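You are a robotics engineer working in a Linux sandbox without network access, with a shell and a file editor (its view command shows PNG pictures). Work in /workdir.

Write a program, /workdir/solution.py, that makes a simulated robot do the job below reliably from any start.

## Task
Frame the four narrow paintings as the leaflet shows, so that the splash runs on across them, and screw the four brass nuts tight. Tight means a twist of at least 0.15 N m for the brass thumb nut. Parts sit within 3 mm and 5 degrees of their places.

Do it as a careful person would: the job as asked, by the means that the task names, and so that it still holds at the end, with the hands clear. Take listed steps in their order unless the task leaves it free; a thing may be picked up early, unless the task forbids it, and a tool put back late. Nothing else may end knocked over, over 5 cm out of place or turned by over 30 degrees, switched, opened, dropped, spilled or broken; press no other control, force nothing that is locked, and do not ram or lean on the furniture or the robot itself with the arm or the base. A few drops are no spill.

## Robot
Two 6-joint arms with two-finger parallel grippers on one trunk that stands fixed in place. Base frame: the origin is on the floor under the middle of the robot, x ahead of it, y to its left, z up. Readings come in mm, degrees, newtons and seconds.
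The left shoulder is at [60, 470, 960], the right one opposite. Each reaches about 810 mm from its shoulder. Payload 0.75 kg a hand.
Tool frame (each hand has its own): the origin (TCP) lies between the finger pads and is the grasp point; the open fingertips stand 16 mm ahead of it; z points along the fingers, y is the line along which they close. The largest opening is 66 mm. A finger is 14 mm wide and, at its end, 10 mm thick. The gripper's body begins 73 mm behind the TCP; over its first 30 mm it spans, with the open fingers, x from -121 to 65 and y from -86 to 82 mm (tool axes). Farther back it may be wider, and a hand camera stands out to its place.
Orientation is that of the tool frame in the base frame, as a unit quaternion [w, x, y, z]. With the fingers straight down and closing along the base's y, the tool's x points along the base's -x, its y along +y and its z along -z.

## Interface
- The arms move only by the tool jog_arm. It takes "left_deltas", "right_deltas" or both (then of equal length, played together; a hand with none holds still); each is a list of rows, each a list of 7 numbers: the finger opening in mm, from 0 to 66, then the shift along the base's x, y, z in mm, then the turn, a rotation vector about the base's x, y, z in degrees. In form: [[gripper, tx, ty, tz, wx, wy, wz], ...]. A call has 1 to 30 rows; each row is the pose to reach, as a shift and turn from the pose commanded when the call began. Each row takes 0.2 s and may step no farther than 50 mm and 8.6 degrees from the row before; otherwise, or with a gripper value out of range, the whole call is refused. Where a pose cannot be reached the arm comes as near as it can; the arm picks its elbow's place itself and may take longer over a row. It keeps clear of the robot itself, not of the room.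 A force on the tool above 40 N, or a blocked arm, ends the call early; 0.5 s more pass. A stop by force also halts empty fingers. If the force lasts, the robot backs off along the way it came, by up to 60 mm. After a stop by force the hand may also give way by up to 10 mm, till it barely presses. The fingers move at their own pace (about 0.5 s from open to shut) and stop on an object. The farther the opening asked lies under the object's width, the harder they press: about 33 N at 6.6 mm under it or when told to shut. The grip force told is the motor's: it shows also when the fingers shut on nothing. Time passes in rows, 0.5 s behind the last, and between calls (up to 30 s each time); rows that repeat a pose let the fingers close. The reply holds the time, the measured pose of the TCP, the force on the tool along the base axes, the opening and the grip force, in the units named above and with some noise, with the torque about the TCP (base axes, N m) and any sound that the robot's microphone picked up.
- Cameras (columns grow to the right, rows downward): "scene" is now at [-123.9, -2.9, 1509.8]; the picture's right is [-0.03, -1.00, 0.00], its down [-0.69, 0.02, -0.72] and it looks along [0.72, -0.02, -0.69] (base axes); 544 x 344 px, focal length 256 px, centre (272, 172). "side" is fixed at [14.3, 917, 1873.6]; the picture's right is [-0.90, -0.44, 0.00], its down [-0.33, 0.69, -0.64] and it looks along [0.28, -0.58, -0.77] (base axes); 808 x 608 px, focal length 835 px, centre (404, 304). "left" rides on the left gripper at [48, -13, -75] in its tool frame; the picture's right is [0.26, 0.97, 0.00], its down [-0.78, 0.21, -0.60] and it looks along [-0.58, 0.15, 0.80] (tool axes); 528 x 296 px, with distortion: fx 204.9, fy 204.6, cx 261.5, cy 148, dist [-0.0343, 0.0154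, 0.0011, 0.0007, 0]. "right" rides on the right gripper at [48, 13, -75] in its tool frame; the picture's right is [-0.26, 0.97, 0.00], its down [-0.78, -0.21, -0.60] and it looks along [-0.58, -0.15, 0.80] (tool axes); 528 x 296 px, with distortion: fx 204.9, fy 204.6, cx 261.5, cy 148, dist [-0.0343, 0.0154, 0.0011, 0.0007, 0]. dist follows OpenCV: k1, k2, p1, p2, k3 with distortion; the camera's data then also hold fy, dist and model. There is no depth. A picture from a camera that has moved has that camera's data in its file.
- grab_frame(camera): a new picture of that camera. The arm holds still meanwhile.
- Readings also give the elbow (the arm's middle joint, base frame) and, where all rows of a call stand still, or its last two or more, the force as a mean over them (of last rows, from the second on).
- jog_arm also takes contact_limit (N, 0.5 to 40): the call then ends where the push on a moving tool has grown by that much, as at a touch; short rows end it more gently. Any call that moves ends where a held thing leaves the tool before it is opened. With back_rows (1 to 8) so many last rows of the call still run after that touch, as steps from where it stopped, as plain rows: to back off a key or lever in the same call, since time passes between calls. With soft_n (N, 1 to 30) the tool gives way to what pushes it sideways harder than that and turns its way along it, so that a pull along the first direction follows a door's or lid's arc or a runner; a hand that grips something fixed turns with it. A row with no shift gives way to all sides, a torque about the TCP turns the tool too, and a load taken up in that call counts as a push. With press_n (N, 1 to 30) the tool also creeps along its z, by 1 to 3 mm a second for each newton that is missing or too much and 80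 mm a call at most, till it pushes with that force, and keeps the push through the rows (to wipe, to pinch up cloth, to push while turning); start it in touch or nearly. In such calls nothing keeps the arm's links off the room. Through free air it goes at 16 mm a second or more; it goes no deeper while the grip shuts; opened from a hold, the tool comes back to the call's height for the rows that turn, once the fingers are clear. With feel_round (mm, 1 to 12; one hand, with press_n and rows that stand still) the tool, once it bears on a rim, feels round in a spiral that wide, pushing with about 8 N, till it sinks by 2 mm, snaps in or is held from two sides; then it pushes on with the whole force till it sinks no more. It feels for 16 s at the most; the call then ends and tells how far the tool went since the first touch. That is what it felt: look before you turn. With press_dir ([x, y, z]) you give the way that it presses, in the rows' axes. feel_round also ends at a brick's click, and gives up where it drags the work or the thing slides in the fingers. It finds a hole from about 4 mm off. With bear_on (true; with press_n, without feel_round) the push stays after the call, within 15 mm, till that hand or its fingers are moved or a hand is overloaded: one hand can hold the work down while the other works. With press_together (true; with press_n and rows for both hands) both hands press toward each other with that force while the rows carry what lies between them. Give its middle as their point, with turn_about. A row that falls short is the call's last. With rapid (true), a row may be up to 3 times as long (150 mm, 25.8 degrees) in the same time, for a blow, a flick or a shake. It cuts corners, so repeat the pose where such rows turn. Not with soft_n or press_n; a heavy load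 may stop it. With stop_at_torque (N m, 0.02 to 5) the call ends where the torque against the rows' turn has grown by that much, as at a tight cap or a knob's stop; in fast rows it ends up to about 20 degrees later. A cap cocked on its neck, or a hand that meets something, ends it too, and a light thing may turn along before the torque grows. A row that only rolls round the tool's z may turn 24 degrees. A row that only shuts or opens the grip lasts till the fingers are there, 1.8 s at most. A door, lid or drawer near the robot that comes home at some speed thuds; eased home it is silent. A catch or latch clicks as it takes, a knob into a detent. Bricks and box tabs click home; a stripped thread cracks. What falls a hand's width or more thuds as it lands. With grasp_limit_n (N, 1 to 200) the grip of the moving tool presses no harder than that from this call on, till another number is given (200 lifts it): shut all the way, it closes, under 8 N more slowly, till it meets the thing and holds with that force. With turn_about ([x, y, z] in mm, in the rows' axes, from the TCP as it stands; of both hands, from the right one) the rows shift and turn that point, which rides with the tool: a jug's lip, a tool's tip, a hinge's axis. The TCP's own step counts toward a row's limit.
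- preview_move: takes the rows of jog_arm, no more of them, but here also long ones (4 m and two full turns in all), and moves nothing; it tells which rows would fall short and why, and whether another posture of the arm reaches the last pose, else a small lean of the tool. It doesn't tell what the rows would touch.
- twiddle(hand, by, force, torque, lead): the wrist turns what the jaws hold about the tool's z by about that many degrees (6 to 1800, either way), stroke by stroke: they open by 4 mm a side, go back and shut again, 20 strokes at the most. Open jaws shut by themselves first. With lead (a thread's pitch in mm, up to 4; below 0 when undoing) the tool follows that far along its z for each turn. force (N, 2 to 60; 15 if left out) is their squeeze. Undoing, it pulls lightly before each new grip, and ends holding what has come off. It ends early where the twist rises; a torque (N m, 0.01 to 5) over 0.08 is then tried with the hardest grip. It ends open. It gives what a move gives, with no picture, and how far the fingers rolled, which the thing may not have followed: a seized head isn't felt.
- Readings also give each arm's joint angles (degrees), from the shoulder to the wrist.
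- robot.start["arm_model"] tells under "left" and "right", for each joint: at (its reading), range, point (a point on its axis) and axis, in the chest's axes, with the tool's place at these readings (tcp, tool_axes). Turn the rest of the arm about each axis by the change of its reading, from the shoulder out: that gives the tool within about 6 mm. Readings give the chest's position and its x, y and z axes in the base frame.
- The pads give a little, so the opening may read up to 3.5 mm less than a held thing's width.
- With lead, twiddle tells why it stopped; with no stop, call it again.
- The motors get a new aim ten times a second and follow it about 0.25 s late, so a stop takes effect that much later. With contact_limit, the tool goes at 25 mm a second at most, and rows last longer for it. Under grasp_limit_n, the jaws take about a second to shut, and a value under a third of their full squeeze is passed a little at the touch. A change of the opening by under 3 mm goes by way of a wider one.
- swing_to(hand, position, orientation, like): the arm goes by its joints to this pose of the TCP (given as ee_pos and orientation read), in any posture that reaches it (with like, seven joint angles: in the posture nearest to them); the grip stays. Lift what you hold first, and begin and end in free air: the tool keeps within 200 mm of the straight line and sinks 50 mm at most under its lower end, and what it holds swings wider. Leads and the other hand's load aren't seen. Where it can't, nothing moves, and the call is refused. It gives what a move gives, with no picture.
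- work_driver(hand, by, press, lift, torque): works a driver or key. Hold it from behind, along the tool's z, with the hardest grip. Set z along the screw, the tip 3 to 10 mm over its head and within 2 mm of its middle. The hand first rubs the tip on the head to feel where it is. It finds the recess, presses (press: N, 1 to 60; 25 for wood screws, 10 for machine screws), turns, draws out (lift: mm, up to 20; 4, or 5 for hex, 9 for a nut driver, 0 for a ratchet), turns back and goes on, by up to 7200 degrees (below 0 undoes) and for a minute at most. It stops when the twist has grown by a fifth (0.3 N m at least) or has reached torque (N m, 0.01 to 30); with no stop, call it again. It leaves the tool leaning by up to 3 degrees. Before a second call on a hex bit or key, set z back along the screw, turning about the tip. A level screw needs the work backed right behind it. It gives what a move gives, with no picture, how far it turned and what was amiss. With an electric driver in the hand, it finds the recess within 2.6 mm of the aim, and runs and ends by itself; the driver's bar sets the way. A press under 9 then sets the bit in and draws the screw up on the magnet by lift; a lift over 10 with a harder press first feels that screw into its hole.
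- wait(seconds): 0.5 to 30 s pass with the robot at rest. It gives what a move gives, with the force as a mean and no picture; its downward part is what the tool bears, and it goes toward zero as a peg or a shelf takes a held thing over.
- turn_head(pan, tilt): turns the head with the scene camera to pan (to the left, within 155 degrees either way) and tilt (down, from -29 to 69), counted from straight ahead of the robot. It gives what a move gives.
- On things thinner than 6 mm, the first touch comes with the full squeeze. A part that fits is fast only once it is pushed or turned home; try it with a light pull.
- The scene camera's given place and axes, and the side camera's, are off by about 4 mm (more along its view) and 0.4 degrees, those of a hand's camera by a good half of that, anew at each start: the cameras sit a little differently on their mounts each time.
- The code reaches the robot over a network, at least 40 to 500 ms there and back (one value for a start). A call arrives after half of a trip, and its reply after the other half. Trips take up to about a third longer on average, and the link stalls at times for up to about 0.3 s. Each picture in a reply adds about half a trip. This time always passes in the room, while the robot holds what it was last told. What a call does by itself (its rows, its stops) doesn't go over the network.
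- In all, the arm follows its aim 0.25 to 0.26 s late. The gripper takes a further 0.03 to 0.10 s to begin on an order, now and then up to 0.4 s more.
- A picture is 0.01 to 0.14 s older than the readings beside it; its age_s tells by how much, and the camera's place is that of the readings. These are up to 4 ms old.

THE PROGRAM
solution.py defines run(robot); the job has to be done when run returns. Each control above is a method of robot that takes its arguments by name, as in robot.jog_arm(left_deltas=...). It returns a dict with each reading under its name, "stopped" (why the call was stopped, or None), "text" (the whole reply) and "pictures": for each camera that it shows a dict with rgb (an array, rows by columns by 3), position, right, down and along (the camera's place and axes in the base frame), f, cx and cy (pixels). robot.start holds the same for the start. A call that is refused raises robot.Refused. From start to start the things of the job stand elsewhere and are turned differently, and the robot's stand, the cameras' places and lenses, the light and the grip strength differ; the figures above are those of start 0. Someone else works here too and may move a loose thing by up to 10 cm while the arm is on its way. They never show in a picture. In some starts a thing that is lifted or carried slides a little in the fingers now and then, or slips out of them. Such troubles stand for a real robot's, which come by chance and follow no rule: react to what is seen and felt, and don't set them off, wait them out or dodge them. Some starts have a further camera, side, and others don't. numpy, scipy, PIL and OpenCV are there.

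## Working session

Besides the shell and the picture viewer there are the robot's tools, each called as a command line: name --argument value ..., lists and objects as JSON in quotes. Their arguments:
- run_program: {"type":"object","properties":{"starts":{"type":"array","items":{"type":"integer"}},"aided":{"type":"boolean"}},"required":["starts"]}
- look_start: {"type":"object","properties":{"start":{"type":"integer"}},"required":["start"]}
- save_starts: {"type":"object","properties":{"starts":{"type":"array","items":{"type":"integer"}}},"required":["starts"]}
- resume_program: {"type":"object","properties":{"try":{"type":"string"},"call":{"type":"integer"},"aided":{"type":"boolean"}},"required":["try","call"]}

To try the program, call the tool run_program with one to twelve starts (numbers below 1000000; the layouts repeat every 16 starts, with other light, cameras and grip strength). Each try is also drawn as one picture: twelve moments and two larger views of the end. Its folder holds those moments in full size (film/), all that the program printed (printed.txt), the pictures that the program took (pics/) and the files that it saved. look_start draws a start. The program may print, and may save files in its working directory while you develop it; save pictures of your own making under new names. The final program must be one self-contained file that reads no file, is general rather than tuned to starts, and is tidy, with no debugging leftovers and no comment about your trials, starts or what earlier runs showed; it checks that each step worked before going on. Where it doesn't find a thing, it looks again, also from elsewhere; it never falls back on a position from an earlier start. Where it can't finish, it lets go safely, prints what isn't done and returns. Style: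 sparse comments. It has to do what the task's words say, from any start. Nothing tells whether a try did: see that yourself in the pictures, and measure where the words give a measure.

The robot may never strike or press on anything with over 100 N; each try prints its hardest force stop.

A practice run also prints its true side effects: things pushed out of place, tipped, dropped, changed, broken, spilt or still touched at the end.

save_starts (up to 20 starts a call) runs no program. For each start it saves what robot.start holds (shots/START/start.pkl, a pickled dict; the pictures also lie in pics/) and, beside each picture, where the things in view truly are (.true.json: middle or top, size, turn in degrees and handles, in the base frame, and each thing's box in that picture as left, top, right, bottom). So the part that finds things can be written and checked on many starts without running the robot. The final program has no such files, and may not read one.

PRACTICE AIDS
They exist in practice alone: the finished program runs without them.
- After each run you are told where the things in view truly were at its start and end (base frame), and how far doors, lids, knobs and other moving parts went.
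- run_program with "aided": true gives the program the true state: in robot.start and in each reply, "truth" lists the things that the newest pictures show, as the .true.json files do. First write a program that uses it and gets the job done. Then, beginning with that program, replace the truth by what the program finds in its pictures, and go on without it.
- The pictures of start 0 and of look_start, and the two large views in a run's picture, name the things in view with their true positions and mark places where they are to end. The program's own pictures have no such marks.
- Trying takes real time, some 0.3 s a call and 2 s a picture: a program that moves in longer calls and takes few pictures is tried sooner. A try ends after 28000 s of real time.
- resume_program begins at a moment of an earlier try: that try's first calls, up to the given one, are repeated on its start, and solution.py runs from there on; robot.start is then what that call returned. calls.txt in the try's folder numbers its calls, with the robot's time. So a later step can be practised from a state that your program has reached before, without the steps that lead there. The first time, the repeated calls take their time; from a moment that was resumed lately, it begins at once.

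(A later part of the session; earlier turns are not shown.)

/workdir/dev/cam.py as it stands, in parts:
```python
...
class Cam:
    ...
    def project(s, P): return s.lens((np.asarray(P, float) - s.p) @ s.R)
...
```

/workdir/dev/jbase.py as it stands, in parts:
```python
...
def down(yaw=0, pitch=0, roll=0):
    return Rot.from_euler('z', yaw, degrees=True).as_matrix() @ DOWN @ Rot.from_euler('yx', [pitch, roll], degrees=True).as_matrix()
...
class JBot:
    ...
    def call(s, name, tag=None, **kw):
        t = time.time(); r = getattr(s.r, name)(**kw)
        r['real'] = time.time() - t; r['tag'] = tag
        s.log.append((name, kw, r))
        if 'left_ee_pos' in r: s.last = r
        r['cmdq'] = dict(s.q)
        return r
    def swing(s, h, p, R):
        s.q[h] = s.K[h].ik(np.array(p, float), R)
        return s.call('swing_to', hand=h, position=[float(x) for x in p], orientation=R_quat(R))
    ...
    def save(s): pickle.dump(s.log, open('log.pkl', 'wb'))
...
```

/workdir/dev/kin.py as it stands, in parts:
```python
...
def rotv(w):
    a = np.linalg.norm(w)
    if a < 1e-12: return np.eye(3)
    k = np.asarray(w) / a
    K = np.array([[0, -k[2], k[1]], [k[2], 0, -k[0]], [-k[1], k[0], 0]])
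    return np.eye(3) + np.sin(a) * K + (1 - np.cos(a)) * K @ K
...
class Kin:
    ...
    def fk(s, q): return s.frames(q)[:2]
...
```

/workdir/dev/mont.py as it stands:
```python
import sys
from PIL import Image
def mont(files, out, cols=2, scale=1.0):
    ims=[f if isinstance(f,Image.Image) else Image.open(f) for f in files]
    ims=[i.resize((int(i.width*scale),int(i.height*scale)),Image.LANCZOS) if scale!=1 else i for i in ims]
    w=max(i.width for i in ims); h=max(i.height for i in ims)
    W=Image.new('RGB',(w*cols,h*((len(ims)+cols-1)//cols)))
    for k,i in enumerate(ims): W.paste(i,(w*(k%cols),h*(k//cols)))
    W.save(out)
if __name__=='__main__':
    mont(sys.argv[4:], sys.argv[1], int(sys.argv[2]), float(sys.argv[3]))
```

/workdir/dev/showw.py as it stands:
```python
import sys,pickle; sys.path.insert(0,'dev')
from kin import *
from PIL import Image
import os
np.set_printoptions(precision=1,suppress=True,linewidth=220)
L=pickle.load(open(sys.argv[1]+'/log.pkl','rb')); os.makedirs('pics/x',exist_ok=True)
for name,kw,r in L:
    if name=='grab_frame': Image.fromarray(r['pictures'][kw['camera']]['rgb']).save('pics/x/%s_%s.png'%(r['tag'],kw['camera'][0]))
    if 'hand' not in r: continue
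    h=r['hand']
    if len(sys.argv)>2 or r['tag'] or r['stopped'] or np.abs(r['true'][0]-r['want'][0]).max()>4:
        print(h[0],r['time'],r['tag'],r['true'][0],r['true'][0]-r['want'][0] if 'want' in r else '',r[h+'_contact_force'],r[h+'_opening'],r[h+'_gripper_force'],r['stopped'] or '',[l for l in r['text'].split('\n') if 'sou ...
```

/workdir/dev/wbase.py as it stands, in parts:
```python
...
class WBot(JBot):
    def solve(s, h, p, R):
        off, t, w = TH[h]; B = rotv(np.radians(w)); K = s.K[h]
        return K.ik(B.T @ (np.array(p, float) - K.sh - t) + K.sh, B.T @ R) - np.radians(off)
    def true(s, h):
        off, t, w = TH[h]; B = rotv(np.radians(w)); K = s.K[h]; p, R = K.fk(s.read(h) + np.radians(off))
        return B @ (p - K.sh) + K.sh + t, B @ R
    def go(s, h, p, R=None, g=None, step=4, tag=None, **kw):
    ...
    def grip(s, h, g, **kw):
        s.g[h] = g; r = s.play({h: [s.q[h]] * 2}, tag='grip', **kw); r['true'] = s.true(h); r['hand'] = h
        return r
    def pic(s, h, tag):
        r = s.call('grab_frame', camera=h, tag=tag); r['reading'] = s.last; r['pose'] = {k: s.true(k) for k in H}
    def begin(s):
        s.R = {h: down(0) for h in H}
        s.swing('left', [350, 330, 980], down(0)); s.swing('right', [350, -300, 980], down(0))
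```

View /workdir/pics/m.png

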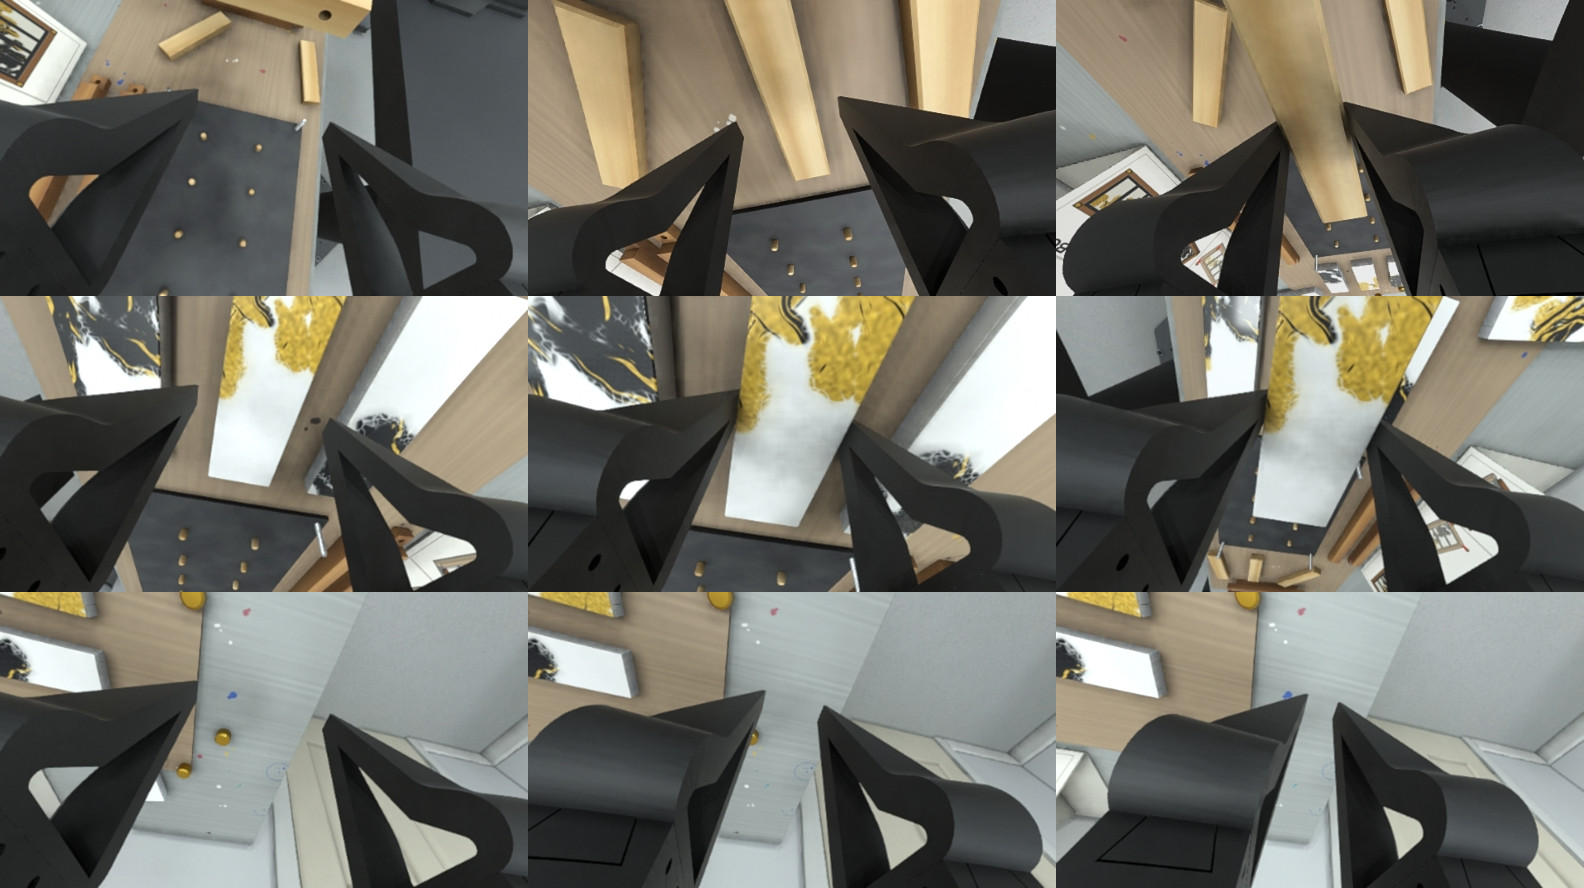

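```bash
cd /workdir; cat dev/kin.py dev/jbase.py dev/wbase.py > solution.py; cat >> solution.py <<'EOF'

def run(robot):
    b = WBot(robot)
    def sw(h, p, R):
        b.R[h] = R; b.swing(h, *b.K[h].fk(b.solve(h, p, R)))
    try:
        b.begin()
        def show(h, name, p, yaw, g, z, dist):
            o = 'left' if h == 'right' else 'right'; sg = 1 if h == 'left' else -1
            b.go(h, [p[0], p[1], 860], down(yaw), g=g); b.pic(h, name + '_high')
            b.go(h, [p[0], p[1], 800]); b.pic(h, name + '_low')
            b.go(h, [p[0], p[1], z], step=1.5); b.pic(h, name + '_at')
            b.grip(h, 0)
            b.go(h, [p[0], p[1], 920], step=2); b.pic(h, name + '_held')
            Rs = rotv([-sg * np.radians(80), 0, 0]) @ down(0); P = np.array([400, sg * 70, 980.])
            sw(h, P, Rs)
            Ro = rotv([sg * np.radians(85), 0, 0]) @ down(90 * sg)
            for k, dd in enumerate(dist):
                sw(o, P + Rs[:, 2] * 20 - Ro @ [48 - .25 * dd, 0, -75 + .97 * dd], Ro); b.call('wait', seconds=.5)
                b.pic(o, name + '_under%d' % k)
            sw(o, [350, -sg * 330, 980], down(0))
            sw(h, [p[0], p[1], 920], down(yaw)); b.go(h, [p[0], p[1], z + 12]); b.go(h, [p[0], p[1], z - 1], step=1); b.grip(h, g); b.go(h, [p[0], p[1], 900])
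        show('right', 'block', [381, -210], 90, 50, 765, [125])
        show('left', 'painting', [406, 320], -90, 66, 766, [135])
        show('left', 'nut', [391, 488], 0, 45, 767, [120])
        show('right', 'short', [423, -370], 0, 40, 772, [150])
        b.go('left', [306, 215, 860], down(90), g=0); b.go('left', [306, 215, 785], step=1.5); b.pic('left', 'stud')
        for y in (200, 190, 180, 170):
            b.go('left', [306, y, 785], tag='push')
        b.go('left', [306, 215, 785]); b.go('left', [306, 215, 860])
    finally:
        b.save()
EOF
```

```text
(no output)
```

run_program --starts '[0]' --aided true

```text
start 0: the program ran to its end; ended at 157 s after 87 calls; force stops 0; side effects: none; picture: runs/008_start0/film.png
truly, at the start (base frame, mm): frame backboard middle [403.0, 45.0, 765.0], turned -90.0 degrees; mounting block middle [295.0, -216.0, 753.0], turned -82.0 degrees; narrow painting middle [489.0, 320.0, 754.0], turned 0.0 degrees; mounting block middle [381.0, -210.0, 753.0], turned -90.0 degrees; narrow painting middle [323.0, 320.0, 754.0], turned -180.0 degrees; mounting block middle [447.0, -501.0, 747.0], turned 19.0 degrees; narrow painting middle [626.0, 417.0, 754.0], turned 103.0 degrees; mounting block middle [497.0, -229.0, 753.0], turned -126.0 degrees; narrow painting middle [406.0, 320.0, 754.0], turned 0.0 degrees; long frame rail middle [552.0, 45.0, 758.0], turned -90.0 degrees; short frame rail middle [423.0, -318.0, 758.0], turned 0.0 degrees; long frame rail middle [602.0, 45.0, 758.0], turned -90.0 degrees; short frame rail middle [423.0, -370.0, 758.0], turned 0.0 degrees; brass thumb nut middle [321.0, 426.0, 754.0], turned -93.0 degrees; brass thumb nut middle [391.0, 488.0,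 754.0], turned -97.0 degrees; brass thumb nut middle [545.0, 535.0, 748.0], turned -91.0 degrees
truly, at the end (base frame, mm): frame backboard middle [407.0, 24.0, 765.0], turned -86.0 degrees; mounting block middle [295.0, -216.0, 753.0], turned -82.0 degrees; narrow painting middle [489.0, 320.0, 754.0], turned 0.0 degrees; mounting block middle [382.0, -210.0, 753.0], turned -90.0 degrees; narrow painting middle [323.0, 320.0, 754.0], turned 180.0 degrees; mounting block middle [447.0, -501.0, 747.0], turned 19.0 degrees; narrow painting middle [626.0, 417.0, 754.0], turned 103.0 degrees; mounting block middle [497.0, -229.0, 753.0], turned -126.0 degrees; narrow painting middle [408.0, 318.0, 754.0], turned 0.0 degrees; long frame rail middle [552.0, 45.0, 758.0], turned -90.0 degrees; short frame rail middle [423.0, -318.0, 758.0], turned 0.0 degrees; long frame rail middle [602.0, 45.0, 758.0], turned -90.0 degrees; short frame rail middle [424.0, -369.0, 758.0], turned 0.0 degrees; brass thumb nut middle [321.0, 426.0, 754.0], turned -93.0 degrees; brass thumb nut middle [391.0, 487.0, 754.0], turned -98.0 degrees; brass thumb nut middle [545.0, 535.0, 748.0], turned -91.0 degrees
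```

```bash
cd /workdir; python dev/showw.py runs/008_start0; cd pics/x; rm -f ../m.png; python ../../dev/mont.py ../m.png 2 1.5 block_under0_l.png painting_under0_r.png nut_under0_r.png short_under0_l.png nut_held_l.png short_held_r.png
```

```text
r 12.6 grip [ 381.3 -210.5  765.3]  [-0.4, -0.9, 0.2] 28.2 33.5  
r 35.6 grip [ 381.5 -210.3  765.4]  [-0.2, -0.5, -1.2] 50.5 0.1  
l 46.8 grip [406.1 320.3 767.1]  [0.6, 0.4, -0.1] 48.9 32.8  
l 70.0 grip [408.  319.2 767.1]  [0.0, 0.0, 1.0] 65.8 0.0  
l 81.4 grip [391.1 488.3 767.1]  [1.3, 0.7, -0.1] 19.9 32.5  
l 105.1 grip [391.5 487.7 766.8]  [0.9, 0.3, 0.0] 44.8 0.1  
r 116.0 grip [ 422.1 -370.8  772.5]  [-1.2, -0.5, -0.1] 19.2 32.6  
r 138.8 grip [ 422.6 -369.4  772.2]  [-2.8, -0.4, -0.7] 40.3 0.0  
l 148.2 push [306.1 200.7 785.8] [0.1 0.7 0.8] [-2.1, 2.1, -0.5] 0.0 25.3  
l 149.9 push [307.  190.7 785.4] [1.  0.7 0.4] [0.5, 1.1, -0.1] 0.0 25.6  
l 151.5 push [306.5 180.8 785.7] [0.5 0.8 0.7] [0.6, 1.2, -0.8] 0.0 26.0  
l 153.1 push [306.9 171.  785.2] [0.9 1.  0.2] [-0.7, 0.9, -1.5] 0.0 25.9  
```

View /workdir/pics/m.png

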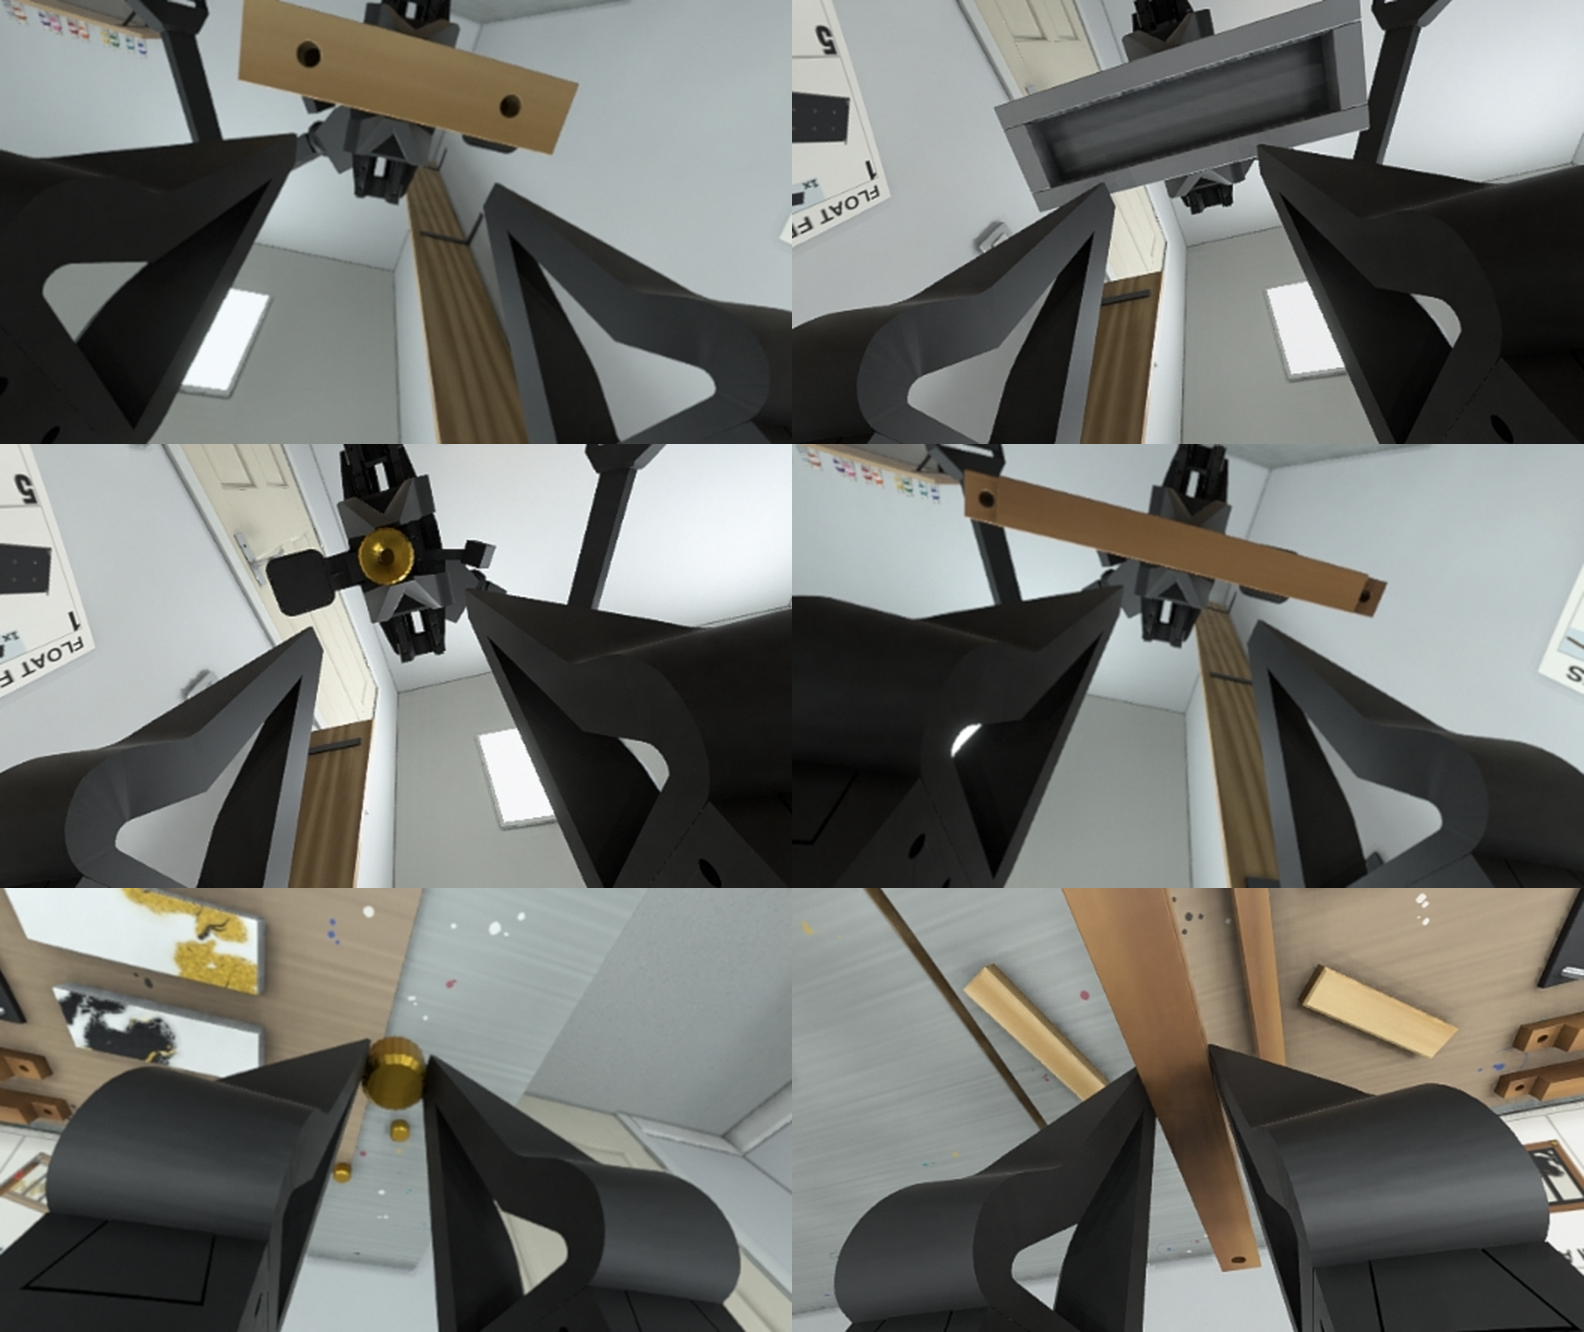

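```bash
cd /workdir
python - <<'EOF'
import sys; sys.path.insert(0,'dev')
from PIL import Image
from mont import mont
def cr(f,x,y,w=66,h=50): return Image.open('pics/x/'+f+'.png').crop((x-w,y-h,x+w,y+h)).resize((528,400),Image.BICUBIC)
mont([cr('block_under0_l',205,45),cr('nut_under0_r',258,74,33,25),cr('short_under0_l',140,40,33,25),cr('nut_held_l',265,125,44,33),cr('block_at_r',80,60),cr('nut_low_l',250,110,66,50),cr('block_held_r',290,205,44,33),cr('painting_low_l',320,240,33,25),cr('short_held_r',470,115,44,33)],'pics/m.png',3)
EOF
```

```text
(no output)
```

View /workdir/pics/m.png

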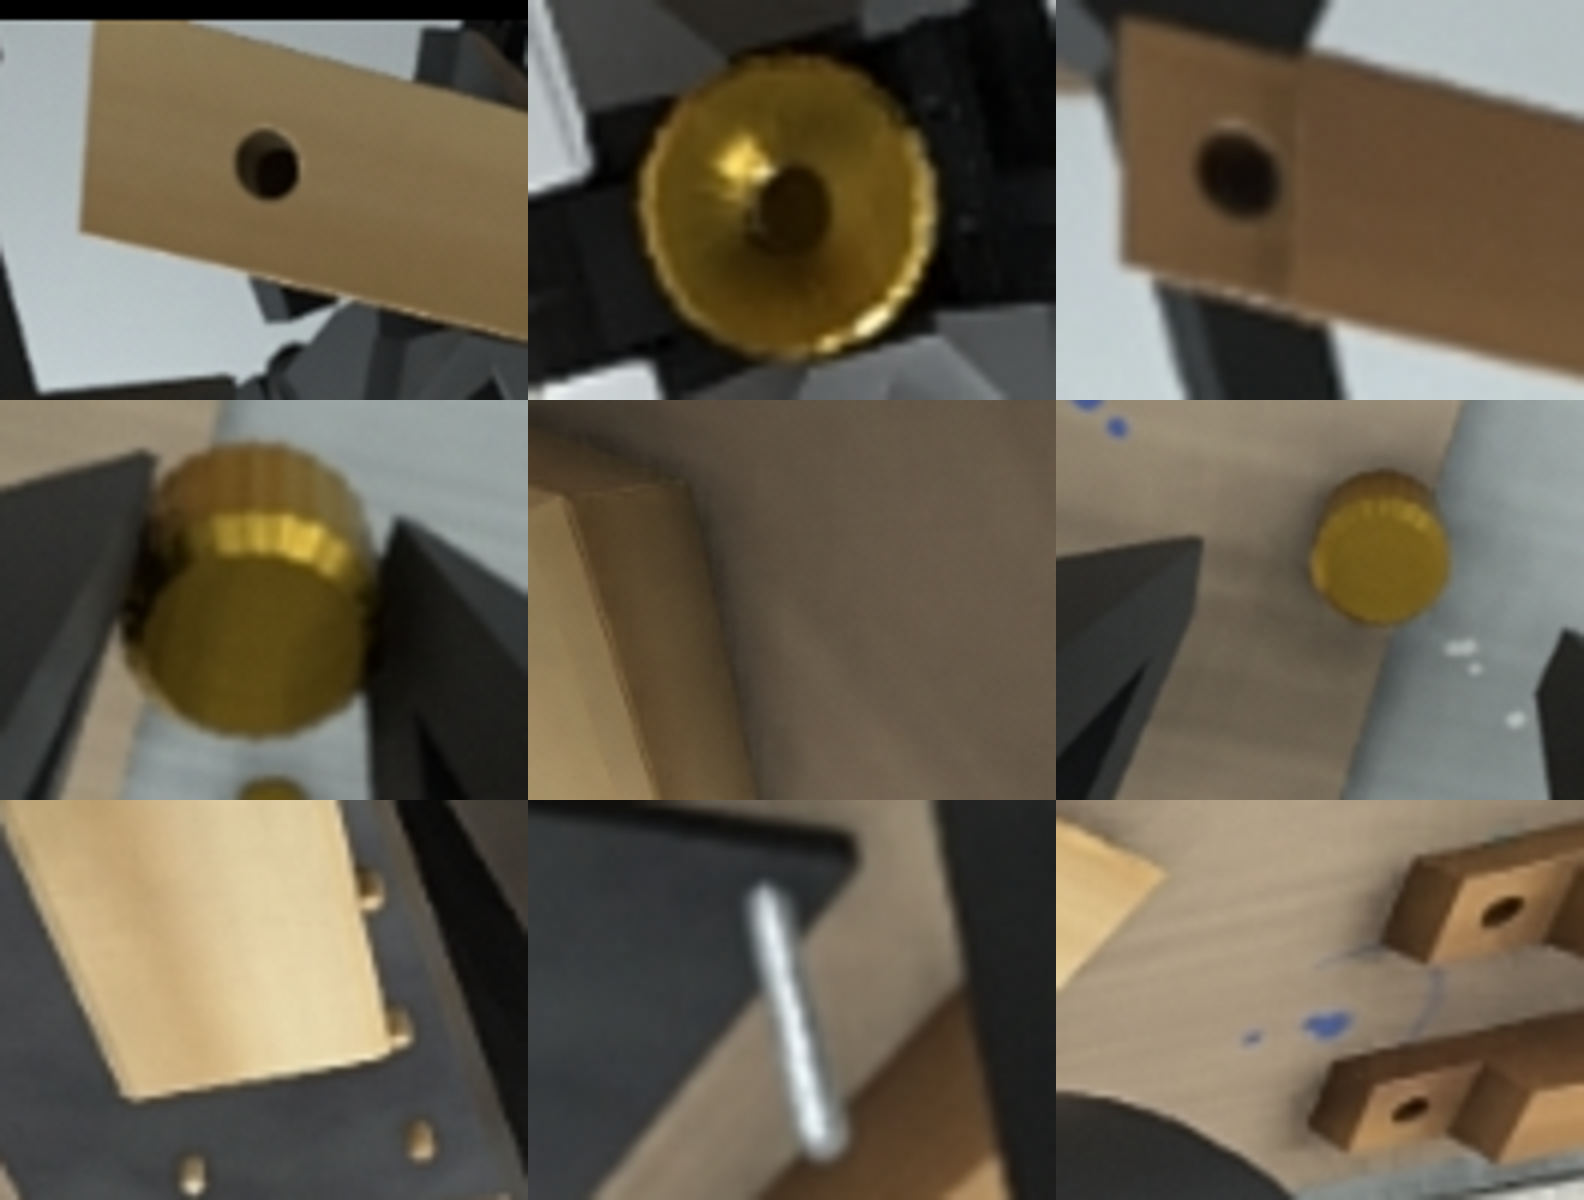

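```bash
cd /workdir; cat > dev/colors.py <<'EOF'
import sys,pickle,json,glob; sys.path.insert(0,'dev')
from kin import *; from cam import *
from PIL import Image; from mont import mont
np.set_printoptions(precision=2,suppress=True,linewidth=220,formatter={'float':lambda x:'%5.2f'%x})
def things(s):
    th={}
    for f in glob.glob(f'shots/{s}/pics/*.true.json'):
        for t in json.load(open(f))['things']: th[(t['name'],tuple(t['centre']))]=t
    return list(th.values())
if __name__=='__main__':
  ims=[]
  for s in range(16):
    d=pickle.load(open(f'shots/{s}/start.pkl','rb')); T=things(s); b=[t for t in T if 'board' in t['name']][0]['centre']
    for cn in ('scene',):
        c=Cam(d['pictures'][cn]); L=np.log(c.rgb.astype(np.float32)+4); F=np.dstack([L[...,0]-L[...,1],L[...,1]-L[...,2],L[...,1]])
        def smp(P):
            u=c.project(np.array(P)).astype(np.float32); return cv2.remap(F,u[None,:,0],u[None,:,1],cv2.INTER_LINEAR)[0]
        mat=np.median(smp([[b[0]+x,b[1]+y,746] for x in (-125,-120) for y in range(-300,300,10)]),0)
        tab=np.median(smp([[b[0]+x,b[1]+y,740] for x in range(-100,200,10) for y in (520,540,-520)]),0)
        o='%2d mat %s tab %s'%(s,mat,tab-mat)
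        for k in ('block','short','nut'):
            v=[]
            for t in T:
                if k in t['name']:
                    a=np.radians(t['yaw']); v+=[np.array(t['centre'])+[np.cos(a)*u,np.sin(a)*u,2] for u in np.linspace(-.3,.3,9)*t['size'][0]*(k!='nut')]
            o+=' %s %s'%(k,np.median(smp(v),0)-mat)
        print(o)
    c=Cam(d['pictures']['side'])
    u,v=np.meshgrid(np.linspace(211,-211,330),np.linspace(1,0,236)); P=np.dstack([b[0]+249+147*v,b[1]+u,741+263*v]); uv=c.project(P).astype(np.float32)
    ims.append(Image.fromarray(cv2.remap(c.rgb,uv[...,0],uv[...,1],cv2.INTER_CUBIC)))
  mont(ims,'pics/m.png',4)
EOF
python dev/colors.py
```

```text
 0 mat [ 0.12  0.16  4.85] tab [-0.16 -0.16  0.27] block [ 0.04  0.19  0.21] short [ 0.19  0.22 -0.31] nut [ 0.08  0.45 -0.04]
 1 mat [ 0.17  0.24  4.83] tab [-0.16 -0.16  0.20] block [ 0.01  0.15  0.28] short [ 0.19  0.20 -0.33] nut [ 0.03  0.41 -0.16]
 2 mat [ 0.18  0.22  4.79] tab [-0.15 -0.16  0.19] block [ 0.03  0.16  0.19] short [ 0.16  0.16 -0.30] nut [ 0.14  0.74 -0.73]
 3 mat [ 0.17  0.22  4.89] tab [-0.15 -0.17  0.19] block [ 0.02  0.11  0.29] short [ 0.17  0.16 -0.28] nut [ 0.05  0.44  0.05]
 4 mat [ 0.19  0.24  5.00] tab [-0.14 -0.16  0.18] block [ 0.04  0.17  0.18] short [ 0.20  0.21 -0.31] nut [ 0.06  0.50  0.00]
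 5 mat [ 0.06  0.11  5.07] tab [-0.14 -0.14  0.22] block [ 0.03  0.16  0.27] short [ 0.15  0.17 -0.20] nut [ 0.22  1.79 -0.83]
 6 mat [ 0.11  0.18  4.94] tab [-0.14 -0.16  0.16] block [ 0.04  0.15  0.14] short [ 0.18  0.17 -0.31] nut [ 0.03  0.37 -0.51]
 7 mat [ 0.16  0.19  4.80] tab [-0.16 -0.16  0.18] block [ 0.04  0.20  0.20] short [ 0.17  0.21 -0.44] nut [ 0.11  0.49 -0.18]
 8 mat [ 0.16  0.18  4.83] tab [-0.15 -0.16  0.18] block [ 0.02  0.13  0.26] short [ 0.16  0.16 -0.17] nut [ 0.09  0.91 -0.28]
 9 mat [ 0.17  0.21  4.95] tab [-0.15 -0.17  0.20] block [ 0.02  0.13  0.28] short [ 0.20  0.19 -0.36] nut [ 0.34  1.71 -1.05]
10 mat [ 0.17  0.22  4.94] tab [-0.15 -0.16  0.21] block [ 0.04  0.19  0.21] short [ 0.17  0.15 -0.30] nut [ 0.07  0.53 -0.03]
11 mat [ 0.14  0.23  4.91] tab [-0.15 -0.16  0.13] block [ 0.02  0.11  0.22] short [ 0.21  0.22 -0.37] nut [ 0.07  0.74 -1.03]
12 mat [ 0.14  0.19  5.04] tab [-0.14 -0.15  0.20] block [ 0.03  0.14  0.20] short [ 0.21  0.22 -0.41] nut [ 0.20  1.27 -0.65]
13 mat [ 0.19  0.25  4.82] tab [-0.15 -0.16  0.21] block [ 0.03  0.18  0.13] short [ 0.18  0.19 -0.39] nut [ 0.07  0.46 -0.03]
14 mat [ 0.14  0.20  4.87] tab [-0.15 -0.16  0.24] block [ 0.04  0.19  0.24] short [ 0.19  0.20 -0.35] nut [ 0.10  0.61 -0.06]
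15 mat [ 0.12  0.23  4.91] tab [-0.15 -0.16  0.18] block [ 0.03  0.14  0.21] short [ 0.15  0.14 -0.24] nut [ 0.01  0.58  0.16]
```

View /workdir/pics/m.png

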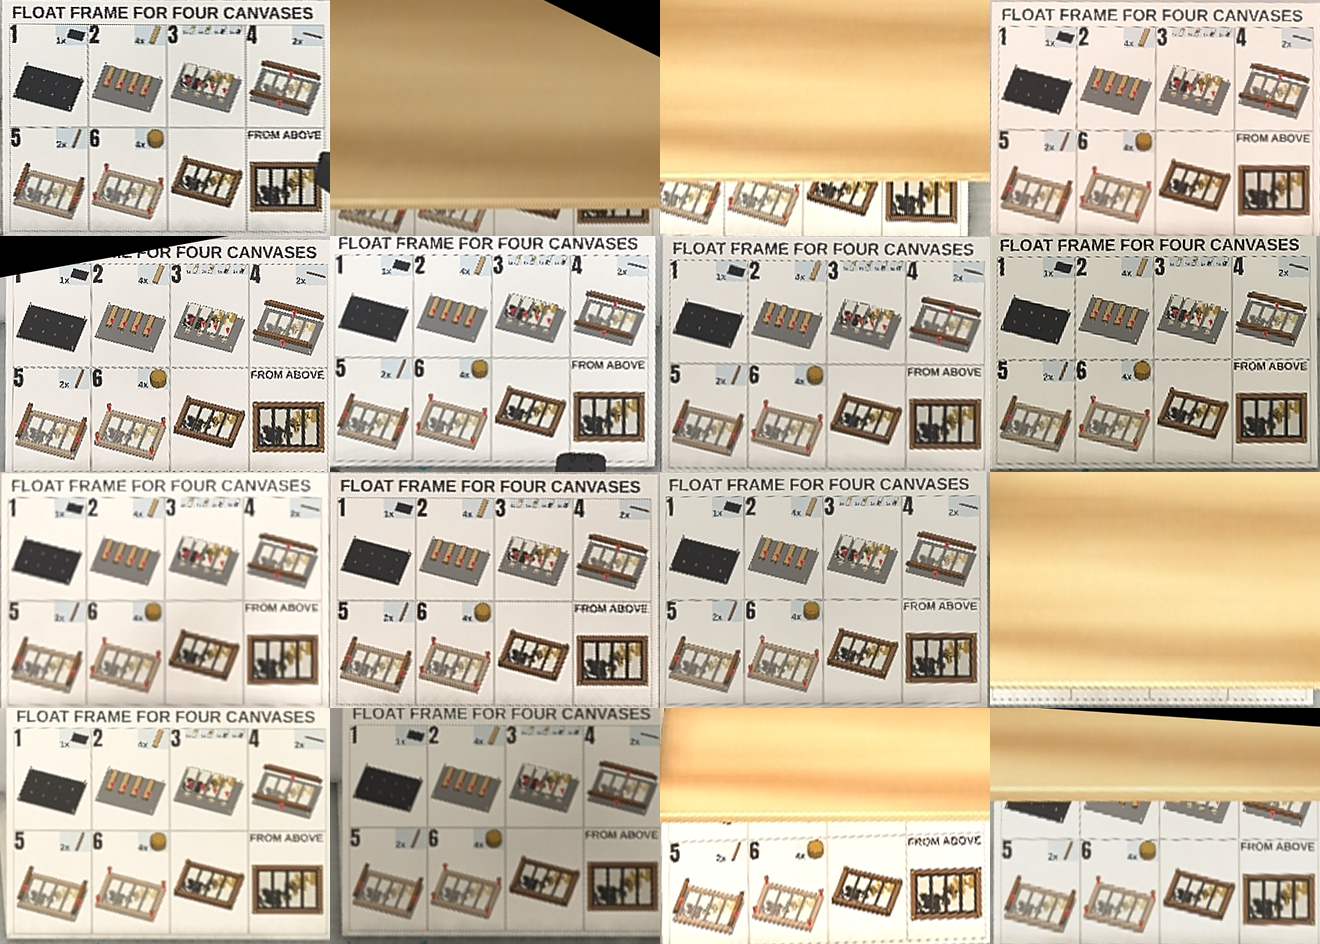

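```bash
cd /workdir; ls; ls dev runs
```

```text
dev
pics
runs
shots
solution.py
start0
dev:
base.py
cam.py
colors.py
fiterr.py
fitfric.py
jbase.py
kin.py
mont.py
pnp0.py
pnp3.pkl
showg.py
showj.py
showw.py
track0.py
wbase.py

runs:
002_start0
003_start0
004_start0
005_start1
006_start2
007_start0
008_start0
```

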